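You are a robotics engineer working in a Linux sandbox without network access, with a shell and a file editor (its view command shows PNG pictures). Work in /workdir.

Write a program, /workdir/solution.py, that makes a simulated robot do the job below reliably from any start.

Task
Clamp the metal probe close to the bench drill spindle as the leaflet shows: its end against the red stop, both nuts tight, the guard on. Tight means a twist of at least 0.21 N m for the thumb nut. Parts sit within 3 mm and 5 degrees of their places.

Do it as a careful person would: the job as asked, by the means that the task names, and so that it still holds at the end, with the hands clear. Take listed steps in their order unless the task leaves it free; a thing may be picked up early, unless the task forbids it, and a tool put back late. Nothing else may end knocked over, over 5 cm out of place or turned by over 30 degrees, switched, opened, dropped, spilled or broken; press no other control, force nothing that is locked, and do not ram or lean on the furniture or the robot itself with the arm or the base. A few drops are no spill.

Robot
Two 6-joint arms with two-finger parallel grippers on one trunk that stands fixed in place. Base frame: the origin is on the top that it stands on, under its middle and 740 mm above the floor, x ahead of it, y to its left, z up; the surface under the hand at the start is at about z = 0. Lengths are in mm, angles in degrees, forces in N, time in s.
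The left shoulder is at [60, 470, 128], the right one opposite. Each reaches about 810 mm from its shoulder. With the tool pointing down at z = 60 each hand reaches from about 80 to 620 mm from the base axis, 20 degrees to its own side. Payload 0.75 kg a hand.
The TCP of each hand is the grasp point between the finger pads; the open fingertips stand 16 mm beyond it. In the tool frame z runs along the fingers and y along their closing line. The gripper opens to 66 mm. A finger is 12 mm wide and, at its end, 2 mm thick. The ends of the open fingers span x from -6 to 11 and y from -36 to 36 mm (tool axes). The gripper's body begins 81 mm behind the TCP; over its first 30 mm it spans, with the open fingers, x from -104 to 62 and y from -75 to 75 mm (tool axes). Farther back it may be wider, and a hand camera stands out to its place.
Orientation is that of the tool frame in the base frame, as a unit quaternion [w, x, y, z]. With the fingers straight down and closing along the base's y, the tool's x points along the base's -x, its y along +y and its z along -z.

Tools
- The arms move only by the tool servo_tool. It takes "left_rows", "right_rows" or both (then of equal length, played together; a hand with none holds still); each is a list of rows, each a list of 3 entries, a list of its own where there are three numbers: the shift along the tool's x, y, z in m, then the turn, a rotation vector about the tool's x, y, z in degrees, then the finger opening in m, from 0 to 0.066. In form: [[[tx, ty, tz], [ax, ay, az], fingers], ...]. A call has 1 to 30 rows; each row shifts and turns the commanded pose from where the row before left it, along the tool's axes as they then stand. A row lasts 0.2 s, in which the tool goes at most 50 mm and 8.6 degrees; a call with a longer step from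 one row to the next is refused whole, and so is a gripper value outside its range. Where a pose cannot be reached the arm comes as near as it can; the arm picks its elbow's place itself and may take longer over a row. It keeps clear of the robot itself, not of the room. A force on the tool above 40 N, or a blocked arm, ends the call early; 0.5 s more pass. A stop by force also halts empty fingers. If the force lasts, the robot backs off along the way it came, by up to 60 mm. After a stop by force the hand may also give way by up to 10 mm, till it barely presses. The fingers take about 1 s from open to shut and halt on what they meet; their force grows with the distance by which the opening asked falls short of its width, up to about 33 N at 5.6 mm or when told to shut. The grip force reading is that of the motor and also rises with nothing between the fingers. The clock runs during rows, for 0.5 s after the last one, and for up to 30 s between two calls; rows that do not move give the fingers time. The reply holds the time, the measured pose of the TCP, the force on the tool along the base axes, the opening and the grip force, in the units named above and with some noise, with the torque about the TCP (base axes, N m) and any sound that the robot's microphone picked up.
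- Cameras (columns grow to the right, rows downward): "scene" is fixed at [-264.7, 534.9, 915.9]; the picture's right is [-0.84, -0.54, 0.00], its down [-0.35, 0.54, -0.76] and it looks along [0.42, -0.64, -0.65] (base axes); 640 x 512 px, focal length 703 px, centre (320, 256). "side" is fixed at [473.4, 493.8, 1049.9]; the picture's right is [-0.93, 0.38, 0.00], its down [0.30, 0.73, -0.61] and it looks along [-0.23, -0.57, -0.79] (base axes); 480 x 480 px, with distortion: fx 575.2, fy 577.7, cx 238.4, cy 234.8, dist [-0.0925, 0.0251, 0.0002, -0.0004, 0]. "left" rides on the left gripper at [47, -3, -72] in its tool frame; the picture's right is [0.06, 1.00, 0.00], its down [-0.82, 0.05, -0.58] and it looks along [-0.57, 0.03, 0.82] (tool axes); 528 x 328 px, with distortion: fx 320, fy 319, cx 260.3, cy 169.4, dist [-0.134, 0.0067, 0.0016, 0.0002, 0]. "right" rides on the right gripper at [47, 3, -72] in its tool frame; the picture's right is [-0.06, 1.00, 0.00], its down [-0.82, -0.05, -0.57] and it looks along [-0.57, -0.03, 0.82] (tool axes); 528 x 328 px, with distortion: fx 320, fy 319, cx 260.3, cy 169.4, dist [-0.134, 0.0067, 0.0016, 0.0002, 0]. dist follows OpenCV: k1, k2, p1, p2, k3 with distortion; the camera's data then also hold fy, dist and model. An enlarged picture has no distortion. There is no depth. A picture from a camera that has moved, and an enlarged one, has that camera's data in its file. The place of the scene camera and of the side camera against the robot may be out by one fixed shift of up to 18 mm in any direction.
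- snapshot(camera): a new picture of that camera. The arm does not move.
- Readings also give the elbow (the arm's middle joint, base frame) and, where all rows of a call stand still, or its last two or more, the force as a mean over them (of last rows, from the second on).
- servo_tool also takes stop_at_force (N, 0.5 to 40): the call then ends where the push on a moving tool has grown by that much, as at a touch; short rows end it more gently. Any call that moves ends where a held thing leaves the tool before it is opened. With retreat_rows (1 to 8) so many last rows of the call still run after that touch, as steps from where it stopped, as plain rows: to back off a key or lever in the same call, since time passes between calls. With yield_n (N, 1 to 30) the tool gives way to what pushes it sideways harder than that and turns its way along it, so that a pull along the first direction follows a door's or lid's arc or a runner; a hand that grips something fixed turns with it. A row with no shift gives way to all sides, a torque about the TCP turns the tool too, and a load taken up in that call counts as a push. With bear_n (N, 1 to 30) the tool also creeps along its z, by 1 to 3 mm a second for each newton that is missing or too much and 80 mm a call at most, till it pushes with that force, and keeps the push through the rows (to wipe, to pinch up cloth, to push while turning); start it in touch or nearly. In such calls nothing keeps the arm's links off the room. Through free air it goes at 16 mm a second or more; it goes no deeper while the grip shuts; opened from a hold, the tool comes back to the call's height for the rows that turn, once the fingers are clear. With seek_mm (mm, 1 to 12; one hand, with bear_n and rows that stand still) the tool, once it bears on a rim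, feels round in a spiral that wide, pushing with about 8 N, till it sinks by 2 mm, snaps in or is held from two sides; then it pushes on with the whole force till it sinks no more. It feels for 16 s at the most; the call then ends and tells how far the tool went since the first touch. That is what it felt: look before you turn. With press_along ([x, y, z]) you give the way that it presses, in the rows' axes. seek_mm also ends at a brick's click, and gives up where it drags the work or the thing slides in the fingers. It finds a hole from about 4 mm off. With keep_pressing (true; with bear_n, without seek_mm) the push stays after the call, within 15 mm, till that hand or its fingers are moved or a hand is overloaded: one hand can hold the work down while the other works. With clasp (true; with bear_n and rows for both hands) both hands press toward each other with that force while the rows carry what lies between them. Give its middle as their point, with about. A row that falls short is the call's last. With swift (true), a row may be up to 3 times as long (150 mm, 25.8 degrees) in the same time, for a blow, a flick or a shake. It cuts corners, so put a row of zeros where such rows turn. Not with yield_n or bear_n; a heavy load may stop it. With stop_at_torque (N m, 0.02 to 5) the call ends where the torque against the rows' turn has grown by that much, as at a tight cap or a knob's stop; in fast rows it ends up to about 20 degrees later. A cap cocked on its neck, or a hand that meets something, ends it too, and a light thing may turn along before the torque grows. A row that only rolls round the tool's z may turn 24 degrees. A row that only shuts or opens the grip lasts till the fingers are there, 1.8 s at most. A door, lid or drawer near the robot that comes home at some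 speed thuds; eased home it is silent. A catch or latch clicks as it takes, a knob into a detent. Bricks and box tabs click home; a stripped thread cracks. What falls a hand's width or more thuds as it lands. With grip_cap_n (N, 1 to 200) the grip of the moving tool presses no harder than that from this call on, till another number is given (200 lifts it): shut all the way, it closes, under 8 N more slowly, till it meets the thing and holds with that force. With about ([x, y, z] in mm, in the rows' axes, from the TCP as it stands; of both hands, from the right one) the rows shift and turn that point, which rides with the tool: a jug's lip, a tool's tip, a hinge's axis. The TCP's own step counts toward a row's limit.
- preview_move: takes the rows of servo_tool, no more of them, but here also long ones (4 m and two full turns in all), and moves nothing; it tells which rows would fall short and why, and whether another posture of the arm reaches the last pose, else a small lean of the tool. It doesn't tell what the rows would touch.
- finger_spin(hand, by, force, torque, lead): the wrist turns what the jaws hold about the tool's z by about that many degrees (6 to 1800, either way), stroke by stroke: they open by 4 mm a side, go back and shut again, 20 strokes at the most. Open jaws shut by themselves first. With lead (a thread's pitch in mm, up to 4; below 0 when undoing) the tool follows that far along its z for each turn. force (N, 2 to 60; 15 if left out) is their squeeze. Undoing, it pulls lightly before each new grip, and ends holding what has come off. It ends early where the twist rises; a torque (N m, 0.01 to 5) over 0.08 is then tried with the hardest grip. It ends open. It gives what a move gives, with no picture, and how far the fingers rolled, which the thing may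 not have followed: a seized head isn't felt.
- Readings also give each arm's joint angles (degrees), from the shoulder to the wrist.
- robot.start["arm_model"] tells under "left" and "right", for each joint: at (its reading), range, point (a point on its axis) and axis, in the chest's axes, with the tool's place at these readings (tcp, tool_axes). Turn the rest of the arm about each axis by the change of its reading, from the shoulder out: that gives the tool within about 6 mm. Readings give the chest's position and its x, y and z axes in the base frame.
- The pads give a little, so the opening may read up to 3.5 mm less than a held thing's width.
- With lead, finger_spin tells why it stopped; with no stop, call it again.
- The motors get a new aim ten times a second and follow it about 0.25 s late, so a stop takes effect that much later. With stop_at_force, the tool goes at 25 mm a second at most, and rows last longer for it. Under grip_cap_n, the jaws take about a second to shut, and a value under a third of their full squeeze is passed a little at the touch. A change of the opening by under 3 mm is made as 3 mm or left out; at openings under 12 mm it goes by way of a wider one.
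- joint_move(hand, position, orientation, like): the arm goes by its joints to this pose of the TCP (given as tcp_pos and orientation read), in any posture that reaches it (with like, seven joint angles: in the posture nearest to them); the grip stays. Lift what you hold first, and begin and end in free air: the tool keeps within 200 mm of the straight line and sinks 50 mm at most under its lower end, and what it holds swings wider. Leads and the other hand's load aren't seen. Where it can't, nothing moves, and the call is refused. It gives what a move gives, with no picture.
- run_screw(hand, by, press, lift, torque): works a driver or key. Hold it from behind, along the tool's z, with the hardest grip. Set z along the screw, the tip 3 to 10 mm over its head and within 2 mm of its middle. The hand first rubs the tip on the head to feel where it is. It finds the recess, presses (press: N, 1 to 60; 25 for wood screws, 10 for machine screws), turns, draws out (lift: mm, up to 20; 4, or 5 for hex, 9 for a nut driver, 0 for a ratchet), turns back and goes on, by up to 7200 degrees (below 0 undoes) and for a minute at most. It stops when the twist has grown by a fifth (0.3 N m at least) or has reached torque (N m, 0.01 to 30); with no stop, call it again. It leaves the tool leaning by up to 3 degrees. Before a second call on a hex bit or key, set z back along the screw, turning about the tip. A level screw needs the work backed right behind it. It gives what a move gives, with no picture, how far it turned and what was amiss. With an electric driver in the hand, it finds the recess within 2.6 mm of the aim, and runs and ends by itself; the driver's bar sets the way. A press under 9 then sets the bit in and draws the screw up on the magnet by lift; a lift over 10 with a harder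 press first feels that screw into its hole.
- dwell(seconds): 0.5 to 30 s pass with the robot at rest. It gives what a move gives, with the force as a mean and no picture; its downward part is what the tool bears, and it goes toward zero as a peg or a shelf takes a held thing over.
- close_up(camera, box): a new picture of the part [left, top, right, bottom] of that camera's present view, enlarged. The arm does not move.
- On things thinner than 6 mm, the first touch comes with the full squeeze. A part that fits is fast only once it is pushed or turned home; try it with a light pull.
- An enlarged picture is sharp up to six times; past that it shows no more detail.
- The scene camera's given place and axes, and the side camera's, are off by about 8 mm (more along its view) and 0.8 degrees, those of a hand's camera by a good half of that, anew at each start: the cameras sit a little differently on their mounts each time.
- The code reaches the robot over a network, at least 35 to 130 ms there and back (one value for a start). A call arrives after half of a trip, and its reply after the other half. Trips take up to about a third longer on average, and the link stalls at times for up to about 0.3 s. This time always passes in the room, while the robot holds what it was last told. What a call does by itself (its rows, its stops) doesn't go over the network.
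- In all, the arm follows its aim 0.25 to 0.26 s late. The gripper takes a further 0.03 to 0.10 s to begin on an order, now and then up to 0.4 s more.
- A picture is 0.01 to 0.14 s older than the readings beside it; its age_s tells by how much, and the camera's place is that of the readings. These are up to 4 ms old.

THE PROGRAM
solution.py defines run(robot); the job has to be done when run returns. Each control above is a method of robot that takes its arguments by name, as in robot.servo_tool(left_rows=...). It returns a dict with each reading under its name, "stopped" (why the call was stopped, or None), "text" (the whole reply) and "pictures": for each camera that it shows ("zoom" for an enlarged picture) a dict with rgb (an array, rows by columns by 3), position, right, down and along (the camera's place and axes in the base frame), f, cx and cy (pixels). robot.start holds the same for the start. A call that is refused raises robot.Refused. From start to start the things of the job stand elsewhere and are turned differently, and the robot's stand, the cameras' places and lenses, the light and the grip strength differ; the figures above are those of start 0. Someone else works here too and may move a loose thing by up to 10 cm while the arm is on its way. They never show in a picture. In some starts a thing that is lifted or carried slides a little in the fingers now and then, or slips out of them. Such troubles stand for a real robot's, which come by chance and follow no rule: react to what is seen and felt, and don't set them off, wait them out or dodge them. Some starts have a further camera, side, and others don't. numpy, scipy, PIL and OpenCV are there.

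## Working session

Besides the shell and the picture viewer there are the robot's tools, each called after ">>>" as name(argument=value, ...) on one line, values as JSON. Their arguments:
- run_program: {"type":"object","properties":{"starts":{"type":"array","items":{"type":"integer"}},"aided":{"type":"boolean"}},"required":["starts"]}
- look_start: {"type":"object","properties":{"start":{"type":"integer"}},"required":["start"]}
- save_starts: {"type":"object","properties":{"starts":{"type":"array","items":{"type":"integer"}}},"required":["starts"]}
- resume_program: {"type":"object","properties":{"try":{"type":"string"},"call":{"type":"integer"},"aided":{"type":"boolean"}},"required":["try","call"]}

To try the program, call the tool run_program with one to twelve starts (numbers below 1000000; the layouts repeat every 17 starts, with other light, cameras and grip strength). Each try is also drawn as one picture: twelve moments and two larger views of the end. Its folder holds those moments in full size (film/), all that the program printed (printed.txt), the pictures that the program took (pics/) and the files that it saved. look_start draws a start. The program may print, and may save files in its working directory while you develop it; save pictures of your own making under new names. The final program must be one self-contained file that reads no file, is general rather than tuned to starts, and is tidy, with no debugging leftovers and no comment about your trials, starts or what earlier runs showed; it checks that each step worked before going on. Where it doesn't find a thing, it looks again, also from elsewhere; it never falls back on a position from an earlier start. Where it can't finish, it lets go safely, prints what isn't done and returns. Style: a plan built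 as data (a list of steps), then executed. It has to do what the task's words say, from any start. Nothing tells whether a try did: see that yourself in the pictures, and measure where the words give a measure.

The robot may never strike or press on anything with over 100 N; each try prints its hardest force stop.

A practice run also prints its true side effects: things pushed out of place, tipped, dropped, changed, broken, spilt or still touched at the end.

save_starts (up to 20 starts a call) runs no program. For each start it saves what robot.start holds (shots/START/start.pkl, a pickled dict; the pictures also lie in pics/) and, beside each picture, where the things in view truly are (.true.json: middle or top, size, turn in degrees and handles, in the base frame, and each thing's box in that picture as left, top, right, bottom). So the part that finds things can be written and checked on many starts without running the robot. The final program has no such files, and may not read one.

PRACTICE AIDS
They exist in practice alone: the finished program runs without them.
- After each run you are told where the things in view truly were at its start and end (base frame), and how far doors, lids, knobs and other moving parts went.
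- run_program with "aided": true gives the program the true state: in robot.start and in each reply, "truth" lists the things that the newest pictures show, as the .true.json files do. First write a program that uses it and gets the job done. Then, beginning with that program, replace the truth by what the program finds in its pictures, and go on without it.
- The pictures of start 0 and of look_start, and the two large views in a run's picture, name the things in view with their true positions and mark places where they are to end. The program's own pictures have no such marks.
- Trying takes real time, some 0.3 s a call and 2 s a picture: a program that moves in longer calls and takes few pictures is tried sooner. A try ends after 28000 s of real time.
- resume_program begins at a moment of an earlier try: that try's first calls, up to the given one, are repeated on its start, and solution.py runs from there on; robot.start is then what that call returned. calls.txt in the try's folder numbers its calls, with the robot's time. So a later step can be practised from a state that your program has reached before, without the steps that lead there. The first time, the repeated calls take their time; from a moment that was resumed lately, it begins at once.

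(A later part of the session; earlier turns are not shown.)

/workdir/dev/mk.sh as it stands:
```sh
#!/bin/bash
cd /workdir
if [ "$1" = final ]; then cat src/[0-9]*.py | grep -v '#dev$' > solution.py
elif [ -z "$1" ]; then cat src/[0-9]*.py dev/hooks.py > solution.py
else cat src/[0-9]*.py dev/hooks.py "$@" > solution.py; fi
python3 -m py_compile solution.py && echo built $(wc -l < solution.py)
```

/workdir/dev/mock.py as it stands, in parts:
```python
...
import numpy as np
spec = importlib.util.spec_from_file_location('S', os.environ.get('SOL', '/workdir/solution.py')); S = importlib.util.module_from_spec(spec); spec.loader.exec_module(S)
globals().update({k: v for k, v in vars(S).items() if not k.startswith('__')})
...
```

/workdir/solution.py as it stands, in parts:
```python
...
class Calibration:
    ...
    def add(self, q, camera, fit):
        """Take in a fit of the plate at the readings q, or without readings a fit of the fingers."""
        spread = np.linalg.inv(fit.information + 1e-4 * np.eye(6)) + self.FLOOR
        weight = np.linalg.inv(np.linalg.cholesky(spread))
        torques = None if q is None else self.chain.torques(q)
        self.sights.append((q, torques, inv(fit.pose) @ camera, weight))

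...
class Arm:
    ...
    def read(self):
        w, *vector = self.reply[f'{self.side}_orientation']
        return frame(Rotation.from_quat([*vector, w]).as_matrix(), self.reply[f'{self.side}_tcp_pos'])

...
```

```bash
cd /workdir; cat src/10_geom.py src/20_shape.py src/30_models.py
```

```text
import functools
import itertools
from typing import Callable, NamedTuple

import cv2
import numpy as np
from scipy import ndimage
from scipy.sparse.csgraph import dijkstra
from scipy.spatial import ConvexHull, cKDTree
from scipy.spatial.transform import Rotation


class Trouble(Exception):
    """A step did not work out."""


# --------------------------------------------------------------------------- geometry
# Lengths are in mm, angles in degrees, poses are 4 x 4 matrices.

EX, EY, EZ = np.eye(3)


def unit(v):
    v = np.asarray(v, float)
    return v / np.maximum(np.linalg.norm(v, axis=-1, keepdims=True), 1e-12)


def shift(x=0.0, y=0.0, z=0.0):
    pose = np.eye(4)
    pose[:3, 3] = x, y, z
    return pose


def turn(x=0.0, y=0.0, z=0.0):
    """The pose that turns by this rotation vector."""
    pose = np.eye(4)
    pose[:3, :3] = cv2.Rodrigues(np.radians([float(x), float(y), float(z)]))[0]
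    return pose


def twist(v):
    """The pose of six numbers: a shift and a rotation vector."""
    return shift(*v[:3]) @ turn(*v[3:])


def untwist(pose):
    return np.r_[pose[:3, 3], Rotation.from_matrix(pose[:3, :3]).as_rotvec(degrees=True)]


def inv(pose):
    out = np.eye(4)
    out[:3, :3] = pose[:3, :3].T
    out[:3, 3] = -pose[:3, :3].T @ pose[:3, 3]
    return out


def raised(pose, height):
    return shift(z=height) @ pose


def back(pose, distance):
    return pose @ shift(z=-distance)


def carry(pose, points):
    return np.asarray(points, float) @ pose[:3, :3].T + pose[:3, 3]


def turned(pose, point, rotation):
    """The pose turned about one of its points by a rotation vector."""
    centre = carry(pose, point)
    return shift(*centre) @ turn(*rotation) @ shift(*-centre) @ pose


def spun(pose, point, angle):
    return turned(pose, point, angle * EZ)


def nearest(poses, pose):
    """That one of the poses which is most like this, above all in how it is turned."""
    return min(poses, key=lambda other: np.linalg.norm((other - pose) * [100, 100, 100, 1]))


def frame(axes, origin):
    """The pose with these axes (columns), made exactly square."""
    u, _, vt = np.linalg.svd(np.asarray(axes, float))
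    pose = shift(*origin)
    pose[:3, :3] = u @ vt
    return pose


def heading(pose):
    return float(np.degrees(np.arctan2(pose[1, 0] - pose[0, 1], pose[0, 0] + pose[1, 1])))


def angle_between(a, b):
    return float(np.degrees(np.arccos(np.clip(unit(a) @ unit(b), -1, 1))))


def tilt(pose):
    return angle_between(pose[:3, 2], EZ)


def wrap(angle, period=360.0):
    return (angle + period / 2) % period - period / 2


def align(a, b):
    """The smallest turn that takes the direction a to the direction b."""
    return turn(*unit(np.cross(a, b)) * angle_between(a, b))


def between(a, b, share):
    """The pose so far along the straight way from a to b."""
    return a @ twist(untwist(inv(a) @ b) * share)


# --------------------------------------------------------------------------- shapes


def hull(points):
    """A convex body as the planes that bound it."""
    return np.unique(np.round(ConvexHull(np.asarray(points, float)).equations, 5), axis=0)


def corners(low, high):
    return np.array(list(itertools.product(*zip(low, high))), float)


def ring(count):
    a = (np.arange(count) + 0.5) * 2 * np.pi / count
    return np.c_[np.cos(a), np.sin(a), np.zeros(count)]


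def cloud(points, step=7.0):
    """Points all over the convex body that has these corners."""
    points = np.asarray(points, float)
    faces = points[ConvexHull(points).simplices]
    count = int(np.ptp(faces, axis=1).max() / step * 1.5) + 1
    shares = np.array([(i, j, count - i - j) for i in range(count + 1) for j in range(count + 1 - i)]) / count
    dense = np.vstack([points, np.einsum('sk,fkd->fsd', shares, faces).reshape(-1, 3)])
    return dense[np.unique(np.floor(dense / step), axis=0, return_index=True)[1]]


def moved(bodies, pose):
    back = inv(pose)
    return [planes @ back for planes in bodies]


def hidden(points, eye, bodies, margin=-0.7):
    """Which points lie behind one of the bodies, grown by margin, as seen from the eye."""
    out = np.zeros(len(points), bool)
    for planes in bodies:
        start = planes[:, :3] @ eye + planes[:, 3] - margin
        slope = (points - eye) @ planes[:, :3].T
        slope[np.abs(slope) < 1e-9] = 1e-9
        cut = -start / slope
        enter = np.where(slope < 0, cut, 0.0).max(axis=1)
        leave = np.where(slope > 0, cut, 1.0).min(axis=1)
        out |= np.maximum(enter, 0.0) < np.minimum(leave, 1.0)
    return out


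class Shape:
    """A rigid thing as a camera sees it: points along its edges, and the bodies that hide them.

    An edge counts where it is the thing's outline; a crease also where both its faces show.
    """

    def __init__(self, step=1.5):
        self.step = step
        self.edges = np.zeros((0, 14))
        self.barrels = []
        self.bodies = []
        self.points = np.zeros((0, 3))

    def _add(self, points, along, face_a, face_b, crease, weight):
        n = len(points)
        columns = [np.broadcast_to(unit(v), (n, 3)) for v in (along, face_a, face_b)]
        rows = np.c_[(points, *columns, np.full(n, float(crease)), np.full(n, weight))]
        self.edges = np.vstack([self.edges, rows])

    def body(self, points):
        self.bodies.append(hull(points))
        self.points = np.vstack([self.points, points])
        return self

    def line(self, a, b, face_a, face_b, crease=True, weight=1.0, step=None):
        a, b = np.array(a, float), np.array(b, float)
        n = max(2, int(np.linalg.norm(b - a) / (step or self.step)))
        share = (np.arange(n)[:, None] + 1) / (n + 1)
        self._add(a + share * (b - a), b - a, face_a, face_b, crease, weight)
        return self

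    def hole(self, centre, radius, chamfer=0.6, up=1.0):
        """The two rims of a chamfered hole in a level face."""
        out = ring(max(16, int(6.3 * radius / self.step)))
        face, slope, along = up * EZ, up * EZ - out, np.cross(EZ, out)
        self._add(np.array(centre) + (radius + chamfer) * out, along, face, face, True, 1.0)
        self._add(np.array(centre) + radius * out - chamfer * face, along, slope, -out, True, 1.0)
        return self

    def box(self, low, high, crease=True, weight=1.0, step=None):
        ends = np.array([low, high], float)
        for k in range(3):
            i, j = (k + 1) % 3, (k + 2) % 3
            for side_i, side_j in itertools.product((0, 1), (0, 1)):
                a = np.zeros(3)
                a[i], a[j], a[k] = ends[side_i, i], ends[side_j, j], ends[0, k]
                b = a + np.eye(3)[k] * (ends[1, k] - ends[0, k])
                self.line(a, b, np.eye(3)[i] * (2 * side_i - 1), np.eye(3)[j] * (2 * side_j - 1),
                          crease, weight, step)
        return self.body(corners(low, high))

    def prism(self, profile, half):
        """The edges of a bar that has this outline in x and z, counterclockwise, and reaches so far along y."""
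        sides = list(zip(profile, profile[1:] + profile[:1]))
        normals = [(b[1] - a[1], 0, a[0] - b[0]) for a, b in sides]
        for k, (a, b) in enumerate(sides):
            for y in (-half, half):
                self.line((a[0], y, a[1]), (b[0], y, b[1]), normals[k], y * EY)
            self.line((a[0], -half, a[1]), (a[0], half, a[1]), normals[k], normals[k - 1])
        return self

    def lathe(self, centre, profile, creases=(), weight=1.0):
        """A convex turned body; the profile holds (radius, height) from the bottom up."""
        centre = np.array([*centre, 0.0])
        path = np.array([(0, profile[0][1]), *profile, (0, profile[-1][1])], float)
        normals = unit(np.diff(path, axis=0)[:, ::-1] * [1, -1])
        for k, (radius, z) in enumerate(profile):
            out = ring(max(16, int(6.3 * radius / self.step)))
            faces = [n[0] * out + n[1] * EZ for n in normals[k:k + 2]]
            self._add(centre + radius * out + z * EZ, np.cross(EZ, out), *faces, k in creases, weight)
        for (r0, z0), (r1, z1) in zip(profile, profile[1:]):
            if r0 == r1 and z1 - z0 > 2 * self.step:
                heights = np.arange(z0 + self.step, z1 - self.step / 2, self.step)
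                self.barrels.append((centre, r0, heights, weight))
        return self.body(np.vstack([centre + r * ring(12) + z * EZ for r, z in profile]))

    def outline(self, eye):
        """Points, directions and weights of the edges that face an eye in the shape's frame."""
        sight = unit(eye - self.edges[:, :3])
        a = np.einsum('ij,ij->i', sight, self.edges[:, 6:9])
        b = np.einsum('ij,ij->i', sight, self.edges[:, 9:12])
        keep = ((a > 0) != (b > 0)) | ((np.minimum(a, b) > 0.1) & (self.edges[:, 12] > 0))
        parts = [self.edges[keep][:, [0, 1, 2, 3, 4, 5, 13]]]
        for centre, radius, heights, weight in self.barrels:
            way = (eye - centre) * [1, 1, 0]
            sine = radius / max(np.linalg.norm(way), 1e-9)
            if sine < 0.7:
                for side in (-1, 1):
                    out = sine * unit(way) + side * np.sqrt(1 - sine ** 2) * np.cross(EZ, unit(way))
                    points = centre + radius * out + heights[:, None] * EZ
                    parts.append(np.c_[points, np.tile([0, 0, 1, weight], (len(heights), 1))])
        rows = np.vstack(parts)
        rows = rows[~hidden(rows[:, :3], eye, self.bodies)]
        return rows[:, :3], rows[:, 3:6], rows[:, 6]


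# --------------------------------------------------------------------------- the kit and the hand
# The plate's frame lies in the middle of its top, with y toward the drill and x toward the column.
# A part's frame lies on its underside, in the axis of the hole that finds its pin first.

PLATE_HALF = np.array([65.0, 138.0])
PLATE_HEIGHT = 16.0
STUD_X, STUD_YS, STUD_HEIGHT = -16.0, (18.0, -68.0), 62.0
THREAD_HEIGHT, PITCH = 52.0, 1.25  # above its thread a stud is plain
GUIDE_X, GUIDE_HEIGHT = -39.0, 44.0
PROBE_X, PROBE_HEIGHT, PROBE_HALF, PROBE_RADIUS = 3.0, 23.2, 90.0, 1.75
STOP_Y, STOP_RADIUS, STOP_PIN_HEIGHT = -109.4, 11.0, 22.0
GUARD_X, GUARD_Y, GUARD_PIN_HEIGHT = -41.0, 96.0, 12.0
SPINDLE, COLUMN = (3.0, 96.0), (47.0, 96.0)
SCREWS = ((54.0, -118.0), (-54.0, -118.0), (-54.0, 111.0))

TALLEST = 270.0  # nothing on the bench reaches higher

# Upright cylinders as (x, y, radius, foot, top).
DRILL = [(*SPINDLE, 10, 19, 29), (*SPINDLE, 9, 29, 88), (*SPINDLE, 23.5, 88, 215), (*SPINDLE, 28.5, 125, 163),
         (*COLUMN, 16, 0, 12), (*COLUMN, 11.5, 0, 200), (*COLUMN, 24, 125, 163), (25, 96, 24, 125, 163),
         (20, 96, 22, 215, 238), (62, 100, 22, 170, 238)]
PINS = ([(STUD_X, y, 3.8, 0, STUD_HEIGHT) for y in STUD_YS] + [(GUIDE_X, y, 3.0, 0, GUIDE_HEIGHT) for y in STUD_YS]
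        + [(PROBE_X, STOP_Y, 4.0, 0, STOP_PIN_HEIGHT)]
        + [(GUARD_X, GUARD_Y + y, 2.5, 0, GUARD_PIN_HEIGHT) for y in (-22, 22)])


def cylinder(x, y, radius, foot, top):
    return np.vstack([[x, y, z] + radius * ring(12) for z in (foot, top)])


def plate_shape():
    shape = Shape(1.2)
    for axis, side in itertools.product((0, 1), (-1, 1)):
        out, along = side * np.eye(3)[axis], np.eye(3)[1 - axis] * PLATE_HALF[1 - axis]
        middle = out * (PLATE_HALF[axis] - 0.2)
        shape.line(middle - along - 0.4 * out, middle + along - 0.4 * out, EZ, EZ + out, False, 1.5, 3.0)
        shape.line(middle - along - 0.4 * EZ, middle + along - 0.4 * EZ, out, EZ + out, True, 1.0, 3.0)
    shape.body(corners((*-PLATE_HALF, -PLATE_HEIGHT), (*PLATE_HALF, 0)))
    for x, y, radius, _, top in PINS:
        cone = 2.3 if top == STUD_HEIGHT else 1.2
        shape.lathe((x, y), [(radius, 0), (radius, top - cone), (radius - 1.15, top)], (1, 2), 0.25)
    for screw in SCREWS:
        shape.lathe(screw, [(3.85, 0), (3.85, 2.5), (3.35, 3)], weight=2.0)
    shape.lathe(COLUMN, [(15.9, 0), (15.9, 11), (15, 12)], weight=0.5)
    shape.lathe(SPINDLE, [(10, 19.2), (10, 28.3)], weight=0.5)
    for body in DRILL[1:4] + DRILL[5:8]:
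        shape.body(cylinder(*body))
    return shape


def cradle_shape():
    shape = Shape(1.5).prism([(-35, 0), (33, 0), (33, 24), (22.5, 24), (19, 20.5), (15.5, 24), (-35, 24)], 14)
    for z, up in ((24, 1), (0, -1)):
        shape.hole((0, 0, z), 4.25, up=up).hole((-23, 0, z), 3.35, up=up)
    for low, high in ((-35, 15.5), (22.5, 33)):
        shape.body(corners((low, -14, 0), (high, 14, 24)))
    return shape.body(corners((-35, -14, 0), (33, 14, 20.5)))


def strap_shape():
    shape = Shape(1.3).prism([(-33, -2), (-29, -2), (-29, 0), (28, 0), (28, 10), (-33, 10)], 10)
    for x, radius in ((0, 4.25), (-23, 3.25)):
        shape.hole((x, 0, 10), radius).hole((x, 0, 0), radius, 1.5, -1)
    return shape.body(corners((-33, -10, 0), (28, 10, 10))).body(corners((-33, -10, -2), (-29, 10, 0)))


def collar_shape():
    shape = Shape(0.8).lathe((0, 0), [(8.9, 0), (9.5, 0.6), (9.5, 8.4), (8.9, 9)], (0, 1, 2, 3))
    shape.bodies = [np.vstack([shape.bodies[0], [*-way, 4.5]]) for way in ring(8)]  # one can see through its bore
    return shape.hole((0, 0, 9), 4.5, 1.0).hole((0, 0, 0), 4.5, 1.0, -1)


def nut_shape():
    shape = Shape(1.0).lathe((0, 0), [(8.0, 0), (8.6, 0.6), (8.6, 7)], (0, 1))
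    shape.lathe((0, 0), [(14, 7), (14.8, 7.8), (14.8, 18.2), (14, 19)], (0, 3))
    return shape.hole((0, 0, 19), 4.1).hole((0, 0, 0), 4.1, 1.1, -1)


def stop_shape():
    return Shape(1.0).lathe((0, 0), [(11, 0), (11, 34.5), (9.5, 36)], (0, 1, 2)).hole((0, 0, 0), 4.2, up=-1)


def guard_shape():
    shape = Shape(1.3).box((-1.3, -30.5, 21), (1.3, 30.5, 58), crease=False)
    shape.bodies.clear()  # the pane is clear
    shape.box((-8, -31, 0), (8, 31, 13.6)).body(corners((-3.4, -16, 13), (3.4, 16, 19)))
    return shape.hole((0, -22, 13.6), 2.7, 0.3).hole((0, 22, 13.6), 2.7, 0.3)


def probe_shape():
    """The probe lies along its own z."""
    return Shape(2.5).lathe((0, 0), [(PROBE_RADIUS, -PROBE_HALF), (PROBE_RADIUS, PROBE_HALF)], (0, 1), 1.0)


PLATE = plate_shape()

TIP = np.array([3.3, 0.0, 17.2])  # the middle of the fingertips, in the tool's frame
FULL_OPENING = 66.0
FINGER = np.array([(-1.7, -0.1, 17.2), (8.3, -0.1, 17.2), (-1.7, 2, 17.2), (8.3, 2, 17.2), (-24, 6, -45), (21, 6, -45),
                   (-24, 16, -45), (21, 30, -45), (-24, 6, -72), (21, 6, -72), (-24, 30, -72), (21, 30, -72)])
HAND_BODY = [
    np.array([(x, y, z) for z in (-97, -76) for x, y in ((-22, -75), (-22, 75), (18, -75), (18, 75), (30, -20), (30, 20))]),
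    corners((30, -12, -88), (62, 12, -64)),  # the hand camera
    np.array([(x, y, z) for y in (-22, 22) for x, z in ((-60, -82), (-104, -100), (-94, -132), (-20, -125), (-20, -95))]),
    corners((-42, -26, -225), (24, 26, -97))]  # the wrist

FOREARM = {2: [corners((-25, -48, -24), (70, 48, 24)), corners((70, -21, -16), (200, 21, 16))],  # by joint frame
           3: [corners((198, -23, -23), (265, 45, 23)), corners((265, -25, -23), (323, 25, 23))]}


def finger_points(opening):
    return [(FINGER + [0, opening / 2, 0]) * [1, side, 1] for side in (-1, 1)]


def finger_shape(opening):
    shape = Shape(1.0)
    toward_camera = (1, 0, -1)
    for side in (-1, 1):
        for a, b in (((8.3, -0.16, 17.3), (-1.65, -0.16, 17.3)), ((8.3, 1.5, 17.3), (14.15, 14.5, -12)),
                     ((-1.65, -0.16, 17.3), (-15.95, 3.85, -22))):
            a, b = ((np.array(p) + [0, opening / 2, 0]) * [1, side, 1] for p in (a, b))
            shape.line(a, b, toward_camera, toward_camera)
    return shape
```

```bash
cd /workdir; cat src/40_view.py src/45_find.py
```

```text
# --------------------------------------------------------------------------- seeing


def white_balance(rgb):
    """The gains that turn the palest things in a picture, which are paper and bare metal, a slightly warm grey."""
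    pixels = cv2.GaussianBlur(np.asarray(rgb, np.float32), (0, 0), 2).reshape(-1, 3)
    pixels = pixels[pixels.max(axis=1) < 245]
    pale = np.log(pixels[pixels[:, 2] >= np.percentile(pixels[:, 2], 90)] + 1)
    return np.exp((0.05, 0.01, -0.06) - np.median(pale - pale.mean(axis=1, keepdims=True), axis=0))


class View:
    """A picture with its lens, its camera's pose, and the bodies that stand in its way."""

    def __init__(self, picture, pose, blockers=()):
        self.picture = picture
        self.rgb = np.asarray(picture['rgb'], np.float32)
        self.smooth = cv2.GaussianBlur(self.rgb, (0, 0), 0.7)
        self.size = np.array(self.rgb.shape[1::-1])
        self.focal = np.array([picture['f'], picture.get('fy', picture['f'])], float)
        self.centre = np.array([picture['cx'], picture['cy']], float) - 0.5
        self.dist = np.array(picture.get('dist', np.zeros(5)), float)
        self.pose = pose
        self.blockers = list(blockers)

    @property
    def eye(self):
        return self.pose[:3, 3]

    def project(self, points):
        """The pixels of points; what lies far outside the picture stays outside."""
        local = (np.asarray(points, float) - self.eye) @ self.pose[:3, :3]
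        depth = np.maximum(local[..., 2], 1e-3)
        x, y = local[..., 0] / depth, local[..., 1] / depth
        r2 = np.minimum(x * x + y * y, 1.8)
        k1, k2, p1, p2, k3 = self.dist
        gain = 1 + r2 * (k1 + r2 * (k2 + r2 * k3))
        bent = np.stack([x * gain + 2 * p1 * x * y + p2 * (r2 + 2 * x * x),
                         y * gain + 2 * p2 * x * y + p1 * (r2 + 2 * y * y)], axis=-1)
        return np.clip(bent, -50, 50) * self.focal + self.centre

    def ground(self, pixels, height):
        """Where the rays through pixels meet the level of this height; rays that rise end far off."""
        bent = (np.asarray(pixels, float) - self.centre) / self.focal
        flat = cv2.undistortPoints(bent.reshape(-1, 1, 2), np.eye(3), self.dist).reshape(bent.shape)
        rays = flat @ self.pose[:3, :2].T + self.pose[:3, 2]
        return self.eye + rays * (height - self.eye[2]) / np.minimum(rays[..., 2:], -0.02)

    def grid(self, step):
        return np.stack(np.meshgrid(*(np.arange(step / 2, n, step) for n in self.size)), axis=-1)

    def colours(self):
        """Masks of the kit's colours, judged against the wood of the bench."""
        r, g, b = np.log(self.smooth + 4).transpose(2, 0, 1)
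        warm, red, bright = r - b, r - g, (r + g + b) / 3
        wood = (warm > 0.5) & (warm < 1.3) & (red > 0.17) & (red < 0.5) & (r > 4.2)
        usual = [np.median(v[wood]) for v in (warm, red, bright)] if wood.mean() > 0.01 else (0.8, 0.27, 4.6)
        warm, red, bright = warm - usual[0], red - usual[1], bright - usual[2]
        return {'black': (bright < -0.85) & (warm < 0.2), 'grey': (warm < -0.4 * usual[0]) & (bright > -0.6),
                'red': red > 0.65, 'yellow': (warm > 0.55) & (red < 0.65)}

    def coolness(self):
        """The view with warm colours dark and all greys bright: so bare metal shows on wood, however it shines."""
        r, _, b = np.log(self.rgb + 4).transpose(2, 0, 1)
        grey = np.clip(130 * (1.3 - r + b), 0, 255)
        return View({**self.picture, 'rgb': np.dstack([grey] * 3)}, self.pose, self.blockers)

    def crisp(self):
        """The mask of sharp edges, by which a grey thing shows on the grey plate."""
        grey = np.log(self.smooth.mean(axis=2) + 20)
        fine, coarse = (ndimage.gaussian_gradient_magnitude(grey, sigma) for sigma in (0.9, 3.0))
        return fine - coarse > 0.012

    def inside(self, pixels, margin=2.0):
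        return np.all((pixels > margin) & (pixels < self.size - 1 - margin), axis=-1)

    def shows(self, points, blockers=()):
        points = np.asarray(points, float)
        return self.inside(self.project(points)) & ~hidden(points, self.eye, [*self.blockers, *blockers], 0.0)

    def sample(self, pixels):
        pixels = np.asarray(pixels, np.float32)
        grid = pixels.reshape(len(pixels), -1, 2)
        colours = cv2.remap(self.smooth, grid, None, cv2.INTER_CUBIC, borderMode=cv2.BORDER_REPLICATE)
        return colours.reshape(*pixels.shape[:-1], 3)


class Edges:
    """The edges that a view shows near those of a shape at a supposed pose."""

    STEP = 0.5
    CHOICES = 4

    def __init__(self, view, shape, pose, reach, blockers=()):
        self.view = view
        points, along, weight = shape.outline(carry(inv(pose), view.eye))
        keep = view.shows(carry(pose, points), blockers)
        self.points, along, self.weight = points[keep], along[keep], weight[keep]
        if not keep.any():
            return
        placed = carry(pose, self.points)
        self.pixels = view.project(placed)
        self.scale = view.focal[0] / np.linalg.norm(placed - view.eye, axis=1)
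        run = view.project(carry(pose, self.points + 0.05 * along)) - self.pixels
        self.weight = self.weight * np.clip(np.linalg.norm(run, axis=1) / (0.03 * self.scale), 0, 1)
        run = unit(run)
        self.normal = run[:, ::-1] * [1, -1]
        span = float(np.clip(reach * np.median(self.scale), 3.0, 70.0))
        offsets = np.arange(-span - 1, span + 1.01, self.STEP)
        rays = self.pixels[:, None] + offsets[None, :, None] * self.normal[:, None]
        profile = sum(view.sample(rays + k * run[:, None]) for k in (-1.5, 0, 1.5)) / 3
        slope = np.linalg.norm(ndimage.gaussian_filter1d(profile, 1.2, axis=1, order=1), axis=2) / self.STEP
        level = ndimage.gaussian_filter1d(profile.mean(axis=2), 8, axis=1)
        contrast = slope / (level + 40) * view.inside(rays, 0.5)
        middle = slope[:, 1:-1]
        peaks = np.where((middle > slope[:, :-2]) & (middle >= slope[:, 2:]), contrast[:, 1:-1], 0.0)
        near = np.exp(-0.5 * (offsets[1:-1] / span) ** 2)
        best = np.argsort(-peaks * near, axis=1)[:, :self.CHOICES]
        rows = np.arange(len(best))[:, None]
        left, top, right = (slope[rows, best + k] for k in range(3))
        fine = 0.5 * (left - right) / np.minimum(left - 2 * top + right, -1e-6)
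        self.offsets = offsets[best + 1] + self.STEP * np.clip(fine, -1, 1)
        strength = np.maximum(peaks[rows, best] - 0.008, 0.0)
        self.strength = strength / (strength + 0.04)

    def position(self, pose):
        """How far across its edge each point has gone at this pose, in pixels."""
        return np.einsum('ij,ij->i', self.view.project(carry(pose, self.points)) - self.pixels, self.normal)

    def match(self, pose, blur):
        """Each point's miss, in pixels, and the trust in it, with so many mm allowed."""
        miss = self.offsets - self.position(pose)[:, None]
        width = np.maximum(blur * self.scale, 0.7)[:, None]
        trust = self.strength * np.exp(-0.5 * (miss / width) ** 2)
        rows, best = np.arange(len(miss)), trust.argmax(axis=1)
        return miss[rows, best], trust[rows, best] * self.weight


class Fit:
    """A fitted pose, how well the edges bear it out (0 to 1), and what they tell of it."""

    def __init__(self, pose, score=0.0, support=0.0, information=np.zeros((6, 6))):
        self.pose, self.score, self.support, self.information = pose, score, support, information


def fit_shape(shape, views, guess, doubt, reach=4.0, blockers=(), start=None):
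    """Fit a shape to the edges in the views. Doubt is that of the guess, along and about its axes."""
    doubt = np.asarray(doubt, float)
    prior = np.diag(doubt ** -2.0) if doubt.ndim == 1 else np.linalg.inv(doubt)
    nudges = [twist(0.01 * v) for v in np.eye(6)]
    pose = guess if start is None else start
    reaches = [reach / 2 ** k for k in range(8) if k == 0 or reach / 2 ** k > 0.35]
    for span in [reach, *reaches]:
        found = [Edges(view, shape, pose, 2 * span, blockers) for view in views]
        found = [edges for edges in found if len(edges.points)]
        if not found:
            return Fit(pose)
        slopes = [np.stack([edges.position(pose @ n) / 0.01 for n in nudges], axis=1) for edges in found]
        for blur in (span, 0.8 * span, 0.6 * span, 0.5 * span):
            information, pull = np.zeros((6, 6)), np.zeros(6)
            for edges, slope in zip(found, slopes):
                miss, trust = edges.match(pose, blur)
                trust = trust / (1.0 + (edges.scale * max(0.25, blur)) ** 2)
                information += slope.T @ (slope * trust[:, None])
                pull += slope.T @ (miss * trust)
            pose = pose @ twist(np.linalg.solve(information + prior, pull - prior @ untwist(inv(guess) @ pose)))
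    support = sum(edges.match(pose, 0.3)[1].sum() for edges in found)
    return Fit(pose, support / max(sum(edges.weight.sum() for edges in found), 1e-9), support, information)


# --------------------------------------------------------------------------- finding things

BENCH = np.array([(-20.0, -620.0), (560.0, 215.0)])  # the corners of the part of the bench that is searched
LYING = [4, 4, 1, 1, 1, 8]  # the doubt in the pose of a thing that lies on the bench, in the bench's axes


def in_axes(doubt, axes):
    """The spread that this doubt along and about other axes has in a thing's own; axes: its pose in those."""
    both = np.kron(np.eye(2), axes[:3, :3])
    return both.T @ np.diag(np.square(doubt)) @ both


def best_fit(shape, views, guesses, doubt, reach, blockers=()):
    fits = [fit_shape(shape, views, guess, in_axes(doubt, guess), reach, blockers) for guess in guesses]
    return max(fits, key=lambda fit: fit.score * fit.support)


def fit_any_way_up(kind, views, guesses, doubt, blockers, quarters=False):
    """The best fit of a part about these poses or flipped over, and whether it is flipped."""
    fits = [(best_fit(kind.shape, views, guesses, doubt, 2.5, blockers), False)]
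    for poses in zip(*(kind.flipped(guess, quarters)[1:] for guess in guesses)):
        poses = [laid_flat(kind, pose) for pose in poses if kind.lowest(pose) > -6]
        fits += [(best_fit(kind.shape, views, poses, doubt, 2.5, blockers), True)] if poses else []
    return max(fits, key=lambda item: item[0].support * (1 - 0.2 / max(item[0].score, 0.2)) * (1 if item[1] else 1.06))


def match_outline(signs, inside, rim):
    """The best score (up to 2) and place of a patch that is of the colour inside and not on its rim."""
    kernel = (inside / max(inside.sum(), 1) - rim / max(rim.sum(), 1)).astype(np.float32)
    scores = cv2.filter2D(signs, -1, kernel, borderType=cv2.BORDER_CONSTANT)
    row, column = np.unravel_index(scores.argmax(), scores.shape)
    return float(scores[row, column]), row, column


def find_plate(view):
    """The plate's fit in a view, with no idea of where it stands."""
    step = 4.0
    xs, ys = (np.arange(low, high, step) for low, high in BENCH.T)
    points = np.stack([*np.meshgrid(xs, ys, indexing='ij'), np.full((len(xs), len(ys)), PLATE_HEIGHT)], axis=-1)
    columns, rows = np.clip(view.project(points).round().astype(int), 0, view.size - 1).transpose(2, 0, 1)
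    seen = view.shows(points.reshape(-1, 3)).reshape(rows.shape)
    signs = (seen * np.where(view.colours['grey'][rows, columns], 1, -1)).astype(np.float32)
    patch = np.stack(np.meshgrid(*[np.arange(-180, 181, step)] * 2, indexing='ij'), axis=-1)
    found = []
    for yaw in range(-90, 90, 3):
        out = (np.abs(patch @ turn(z=yaw)[:2, :2]) - PLATE_HALF).max(axis=-1)
        found.append((*match_outline(signs, out < 0, (out > 0) & (out < 20)), yaw))
    _, i, j, yaw = max(found)
    guesses = [shift(xs[i], ys[j], PLATE_HEIGHT) @ turn(z=yaw + flip) for flip in (0, 180)]
    return max((best_fit(PLATE, [view], guesses, [25, 25, 20, 5, 5, 6], reach) for reach in (12, 6)),
               key=lambda fit: fit.support)


def open_pixels(view, blockers, level=1.0, margin=1.0, within=None):
    """The mask of the pixels that show this level, in the searched part of the bench or within the plate at a pose."""
    points = view.ground(view.grid(4), level)
    if within is None:
        free = np.all((points[..., :2] > BENCH[0]) & (points[..., :2] < BENCH[1]), axis=-1)
    else:
        free = np.all(np.abs(carry(inv(within), points)[..., :2]) < PLATE_HALF - margin, axis=-1)
    free &= ~hidden(points.reshape(-1, 3), view.eye, [*view.blockers, *blockers], margin).reshape(free.shape)
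    return cv2.resize(free.astype(np.uint8), tuple(view.size), interpolation=cv2.INTER_NEAREST) > 0


def silhouette(view, kind, pose):
    """The outline of a part's coloured body, in pixels."""
    return cv2.convexHull(view.project(carry(pose, kind.painted)).astype(np.float32))[:, 0]


def poses_for_blob(view, kind, signs, box, centre, level):
    """The poses in which a part of this kind would best fill a blob: score, pose, whether it is the usual."""
    left, top, width, height = box
    out = []
    for number, rest in enumerate(kind.rests):
        rest = shift(z=max(level, kind.level)) @ rest
        middle = carry(rest, kind.painted).mean(axis=0)
        place = view.ground(centre, middle[2])
        spans = np.sort(np.ptp(carry(rest, kind.painted), axis=0)[:2])
        turns = [0] if kind.round and abs(rest[2, 2]) > 0.9 else np.arange(0, 180, min(12, 70 * spans[0] / spans[1]))
        found = []
        for yaw in turns:
            pose = shift(*place) @ turn(z=yaw) @ shift(*-middle) @ rest
            outline = silhouette(view, kind, pose) - centre
            if not 0.25 < width * height / max(np.prod(np.ptp(outline, axis=0)), 1) < 12:
                continue
            half = int(np.abs(outline).max()) + 5
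            inside = np.zeros((2 * half + 1,) * 2, np.uint8)
            cv2.fillConvexPoly(inside, np.int32((outline + half) * 16), 1, shift=4)
            inside = cv2.erode(inside, np.ones((2, 2), np.uint8)) if inside.sum() > 150 * 9 else inside
            rim = cv2.dilate(inside, np.ones((7, 7), np.uint8)) - inside
            x, y = max(left - 8, 0), max(top - 8, 0)
            score, row, column = match_outline(signs[y:top + height + 8, x:left + width + 8], inside, rim)
            found.append((score, shift(*view.ground((x + column, y + row), middle[2]) - place) @ pose))
        if found:
            out.append((*max(found, key=lambda item: item[0]), number == 0))
    return out


def find_parts(view, kinds, blockers, level=0.0):
    """All that look like parts of these kinds, lying on this level, as (merit, kind, pose)."""
    free = open_pixels(view, blockers)
    out = []
    for kind in kinds:
        mask = view.colours[kind.colour] & free
        signs = (free * np.where(mask, 1, -1)).astype(np.float32)
        _, _, boxes, centres = cv2.connectedComponentsWithStats(
            cv2.morphologyEx(mask.astype(np.uint8), cv2.MORPH_CLOSE, np.ones((3, 3), np.uint8)))
        for box, centre in zip(boxes[1:], centres[1:]):
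            matches = poses_for_blob(view, kind, signs, box[:4], centre, level) if box[4] > 40 else []
            top = max([match[0] for match in matches], default=0.0)
            options = []
            for likeness, guess, usual in matches:
                if likeness > max(1.15, top - 0.2):
                    flips = (0,) if kind.round and abs(guess[2, 2]) > 0.9 else (0, 180)
                    fit = best_fit(kind.shape, [view], [spun(guess, kind.centre, a) for a in flips], LYING, 3.0, blockers)
                    options.append((likeness * fit.score * (1.15 if usual else 1.0), kind, laid_flat(kind, fit.pose)))
            out += sorted(options, key=lambda option: -option[0])[:1]
    return sorted(out, key=lambda option: -option[0])


def patches(view, kind, mask):
    """The outlines, in pixels, of the patches in a mask that are about as large as a part; the largest first."""
    _, labels = cv2.connectedComponents(cv2.dilate(mask.astype(np.uint8), np.ones((9, 9), np.uint8)))
    small, middle, large = np.sort(np.ptp(kind.painted, axis=0))
    out = []
    for number in np.flatnonzero(np.bincount(labels[mask], minlength=1) > 60):
        outline = cv2.convexHull(np.argwhere(mask & (labels == number))[:, ::-1].astype(np.float32))[:, 0]
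        on_bench = view.ground(outline, PLATE_HEIGHT)[:, :2].astype(np.float32)
        length, area = 2 * cv2.minEnclosingCircle(on_bench)[1], cv2.contourArea(cv2.convexHull(on_bench))
        if 0.35 * large < length < 2 * large + 15 and 0.4 * small * middle < area < 4 * (middle + 5) * (large + 5):
            out.append((area, outline))
    return [outline for _, outline in sorted(out, key=lambda item: -item[0])]


def fit_outlines(kind, views, outlines):
    """The poses in which a part fills these outlines best, though a little of it be hidden.

    They are the best of each way to lie flat and, given two views, the best of all that there are.
    """
    ways, body = ring(20)[:, :2], kind.painted[ConvexHull(kind.painted).vertices]

    def spot(height):
        return np.mean([view.ground(outline.mean(axis=0), height) for view, outline in zip(views, outlines)], axis=0)

    def cost(places, turns):
        points = places[:, None] + np.einsum('nij,kj->nki', turns.as_matrix(), body - kind.centre)
        total = np.minimum(points[..., 2].min(axis=1) + 1, 0) ** 2
        for view, outline in zip(views, outlines):
            over = (view.project(points) @ ways.T).max(axis=1) - (outline @ ways.T).max(axis=0)
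            over *= np.linalg.norm(places[0] - view.eye) / view.focal[0]
            total += np.where(over > 0, np.log1p(over ** 2), 2 * np.log1p(over ** 2)).sum(axis=1)
        return total

    flat = []
    for rest in kind.rests:
        places = [spot(level + carry(rest, kind.centre)[2]) for level in (0, PLATE_HEIGHT)]
        poses = np.array([shift(*place + 2.5 * way) @ turn(z=yaw) @ frame(rest[:3, :3], 0 * EZ)
                          for place in places for way in ring(5) for yaw in range(0, 360, 6)])
        flat.append(poses[cost(poses[:, :3, 3], Rotation.from_matrix(poses[:, :3, :3])).argmin()] @ shift(*-kind.centre))
    if len(views) < 2:
        return flat
    rays = [unit(view.ground(outline.mean(axis=0), 0.0) - view.eye) for view, outline in zip(views, outlines)]
    across = [np.eye(3) - np.outer(ray, ray) for ray in rays]
    place = np.linalg.solve(sum(across), sum(a @ view.eye for a, view in zip(across, views)))
    random = np.random.default_rng(0)
    turns = Rotation.from_quat(random.normal(size=(1500, 4)))
    turns = turns[np.argsort(cost(np.tile(place, (len(turns), 1)), turns))[:24]]
    places = np.tile(place, (len(turns), 1))
    for spread in np.geomspace(8, 0.4, 25):
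        steps = spread * random.normal(size=(len(turns), 30, 6)) * (np.arange(30) > 0)[:, None]
        parents = np.repeat(np.arange(len(turns)), 30)
        places = places[parents] + 0.5 * steps.reshape(-1, 6)[:, :3]
        turns = Rotation.from_rotvec(steps.reshape(-1, 6)[:, 3:], degrees=True) * turns[parents]
        costs = cost(places, turns).reshape(-1, 30)
        best = 30 * np.arange(len(costs)) + costs.argmin(axis=1)
        places, turns = places[best], turns[best]
    out = []
    for k in np.argsort(costs.min(axis=1)):
        pose = frame(turns[int(k)].as_matrix(), places[k]) @ shift(*-kind.centre)
        if all(cKDTree(carry(other, body)).query(carry(pose, body))[0].max() > 5 for other in out):
            out.append(pose)
    return out[:3] + flat


def laid_flat(kind, pose):
    """The pose of a part, made exact where it lies about flat on the bench or on the plate."""
    if kind.round and abs(pose[2, 2]) < 0.9:
        pose = pose @ turn(z=-np.degrees(np.arctan2(*pose[2, :2])))
    for level, rest, alike in itertools.product((0, PLATE_HEIGHT), kind.rests, kind.alike(pose)):
        up = alike[:3, :3] @ rest[2, :3]
        flat = turned(pose, kind.centre, untwist(align(up, EZ))[3:])
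        if angle_between(up, EZ) < 8.5 and abs(kind.lowest(flat) - level) < 3:
            return raised(flat, level - kind.lowest(flat))
    return pose


def probe_pose(middle, along):
    across = unit(np.cross(EZ, along))
    return frame(np.c_[across, np.cross(unit(along), across), unit(along)], middle)


def probe_slide(views, pose):
    """How far along its axis the probe lies from this pose, told by its ends before a warm ground; or None."""
    steps, slides = np.arange(-30, 30, 0.2), []
    across = np.r_[-5, np.arange(-2, 2.1, 0.5), 5][:, None] * unit(np.cross(EZ, pose[:3, 2]))
    before = np.repeat([0, 1 / 15], [16, 15])
    for view, side in itertools.product(views, (-1, 1)):
        ridge = carry(pose, side * (PROBE_HALF + steps)[:, None] * EZ) + PROBE_RADIUS * EZ
        cool = view.coolness.sample(view.project(ridge[:, None] + across))[..., 0]
        rod, flanks = cool[:, 1:-1].max(axis=1), cool[:, [0, -1]].max(axis=1)
        fall = ndimage.convolve1d(rod, before - before[::-1])
        fall *= view.shows(ridge) & (ndimage.convolve1d(rod - flanks, before) > 30)
        if fall.max() > 35:
            slides.append(side * steps[fall.argmax()])
    return np.median(slides) if slides else None


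def fit_probe(views, guesses, doubt, blockers=()):
    fit = max((best_fit(PROBE.shape, some, guesses, doubt, 3.0, blockers)
               for some in (views, [view.coolness for view in views])), key=lambda fit: fit.score)
    fit.pose = fit.pose @ shift(z=probe_slide(views, fit.pose) or 0.0)
    return fit


def find_leaflet(views, blockers, behind):
    """The pose of the middle of the leaflet's foot, which stands behind this x; or None."""
    feet = []
    for view in views:
        pixels = view.grid(4)
        points = view.ground(pixels, 0.0)
        mask = view.colours['grey'][2::4, 2::4] & (points[..., 0] > behind) & (points[..., 1] < BENCH[1, 1] - 200)
        mask &= ~hidden(points.reshape(-1, 3), view.eye, [*view.blockers, *blockers], 6.0).reshape(mask.shape)
        _, labels, boxes, _ = cv2.connectedComponentsWithStats(
            cv2.morphologyEx(mask.astype(np.uint8), cv2.MORPH_OPEN, np.ones((5, 5), np.uint8)))
        feet += [points[labels == k] for k in range(1, len(boxes)) if boxes[k, 4] > 500]
    if not feet:
        return None
    feet = np.vstack(feet)
    near = feet[feet[:, 0] < np.percentile(feet[:, 0], 0.5) + 60]
    middle = near.mean(axis=0)
    depth, yaw = max((np.percentile((near - middle) @ turn(z=yaw)[:3, 0], 1), yaw) for yaw in range(-15, 16))
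    return shift(*middle) @ turn(z=yaw) @ shift(depth - 4)
```

```bash
cd /workdir; dev/mk.sh final; awk 'length>120{print FILENAME":"FNR": "length}' solution.py | wc -l; for f in src/*.py; do grep -v '#dev$' $f | awk -v f=$f 'length>120{print f": "$0}'; done; cat > dev/unused.py <<'EOF'
import ast,collections,re
src=open('/workdir/solution.py').read(); t=ast.parse(src)
words=collections.Counter(re.findall(r'[A-Za-z_]\w*',re.sub(r'""".*?"""|#.*','',src,flags=re.S&0)))
defs=set()
for n in ast.walk(t):
    if isinstance(n,(ast.FunctionDef,ast.ClassDef)): defs.add(n.name)
    if isinstance(n,ast.Name) and isinstance(n.ctx,ast.Store): defs.add(n.id)
    if isinstance(n,ast.Attribute) and isinstance(n.ctx,ast.Store): defs.add(n.attr)
loads={n.id for n in ast.walk(t) if isinstance(n,ast.Name) and isinstance(n.ctx,ast.Load)}|{n.attr for n in ast.walk(t) if isinstance(n,ast.Attribute) and isinstance(n.ctx,ast.Load)}
print('never loaded:',sorted(defs-loads))
for f in ast.walk(t):
    if isinstance(f,ast.FunctionDef):
        l={n.id for n in ast.walk(f) if isinstance(n,ast.Name) and isinstance(n.ctx,ast.Load)}
        s={n.id for n in ast.walk(f) if isinstance(n,ast.Name) and isinstance(n.ctx,ast.Store)}|{a.arg for a in f.args.args}
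        u=s-l-{'_','self'}
        if u: print(f.name,u)
import builtins
top=defs|{a.arg for n in ast.walk(t) if isinstance(n,ast.arguments) for a in n.args+[n.vararg,n.kwarg] if a}|{(a.asname or a.name) for n in ast.walk(t) if isinstance(n,(ast.Import,ast.ImportFrom)) for a in n.names}|set(dir(builtins))|{n.name for n in ast.walk(t) if isinstance(n,ast.ExceptHandler)}
print('undefined:',{n.id for n in ast.walk(t) if isinstance(n,ast.Name)}-top)
# parameters with defaults that no call overrides
calls=collections.defaultdict(list)
for n in ast.walk(t):
    if isinstance(n,ast.Call): calls[getattr(n.func,'attr',getattr(n.func,'id',None))].append(n)
for f in ast.walk(t):
    if isinstance(f,ast.FunctionDef) and f.args.defaults and f.name!='__init__':
        names=[a.arg for a in f.args.args if a.arg not in('self','cls')]
        for k,nm in list(enumerate(names))[len(names)-len(f.args.defaults):]:
            used=[len(c.args)>k or any(isinstance(a,ast.Starred) for a in c.args) or any(kw.arg==nm for kw in c.keywords) for c in calls[f.name]]
            if not any(used): print('default never overridden',f.name,nm)
            if used and all(used): print('default never used',f.name,nm)
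EOF
python3 dev/unused.py
```

```text
built 2420
16
src/30_models.py:     np.array([(x, y, z) for z in (-97, -76) for x, y in ((-22, -75), (-22, 75), (18, -75), (18, 75), (30, -20), (30, 20))]),
src/30_models.py:     np.array([(x, y, z) for y in (-22, 22) for x, z in ((-60, -82), (-104, -100), (-94, -132), (-20, -125), (-20, -95))]),
src/45_find.py:                     fit = best_fit(kind.shape, [view], [spun(guess, kind.centre, a) for a in flips], LYING, 3.0, blockers)
src/45_find.py:         flat.append(poses[cost(poses[:, :3, 3], Rotation.from_matrix(poses[:, :3, :3])).argmin()] @ shift(*-kind.centre))
src/60_room.py:                     for end in ends for rise, retreat in itertools.product((0, 50, 120), (0, 40, 100)) if rise + retreat]
src/80_bench.py:             return fit_probe(views, [probe_pose(guess[:3, 3], guess[:3, 2]) for guess in guesses], [5, 5, 5, 4, 4, 4], blockers)
src/80_bench.py:                 or any(gap(one.bodies, one.pose, carry(other.pose, other.points)) < -3 for one, other in ((a, b), (b, a))))
src/85_choose.py:         tools = sorted(grasp.sides(part.kind, pose), key=lambda tool: 200 * abs(tool[2, 1]) - self.arm.chain.slack(tool))
src/90_job.py:         fit = fit_shape(NUT.shape, self.fitter.views_of(nut), nut.pose, [1, 1, 3, 2, 2, 1], 2.0, self.bench.room.bodies(nut))
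src/90_job.py:             torques.append(arm.reply[f'{arm.side}_wrist_torque'][2] + np.cross(lever, arm.reply[f'{arm.side}_ft_force'])[2])
src/90_job.py:         """A slow stroke; give the nut's highest torque. The joints' friction is what the stroke reads with open jaws."""
src/90_job.py:             ends = [probe.seen_from + rays * ((np.array(pair) - probe.seen_from[2]) / rays[:, 2])[:, None] for pair in levels]
src/90_job.py:         square = nearest(grasp.square.sides(part.kind, part.pose) or [tool], tool) if grasp.swivel or grasp.roll else tool
src/90_job.py:         spots, origin = self.bench.spots(part), [self.origin] * bool(part.kind is PROBE or part.kind.lowest(self.origin) < 2)
src/90_job.py:         stations = (pose for rest in tippings(part.kind) for pose in chooser.stations(part, part.kind.rests[rest], spots))
src/90_job.py:         roomy = (pose for pose in itertools.chain(origin, stations) if chooser.best_side(part, pose, self.grasp)[0] >= 0)
never loaded: ['_', 'tilt']
undefined: set()
default never overridden wrap period
default never used cloud step
default never used fit_shape reach
default never overridden find_parts level
default never used fit_probe blockers
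default never overridden box weight
default never overridden box step
default never used solve rounds
default never used viewpoint bearing
default never used viewpoint leans
default never used look_at bearing
default never used look_at leans
```

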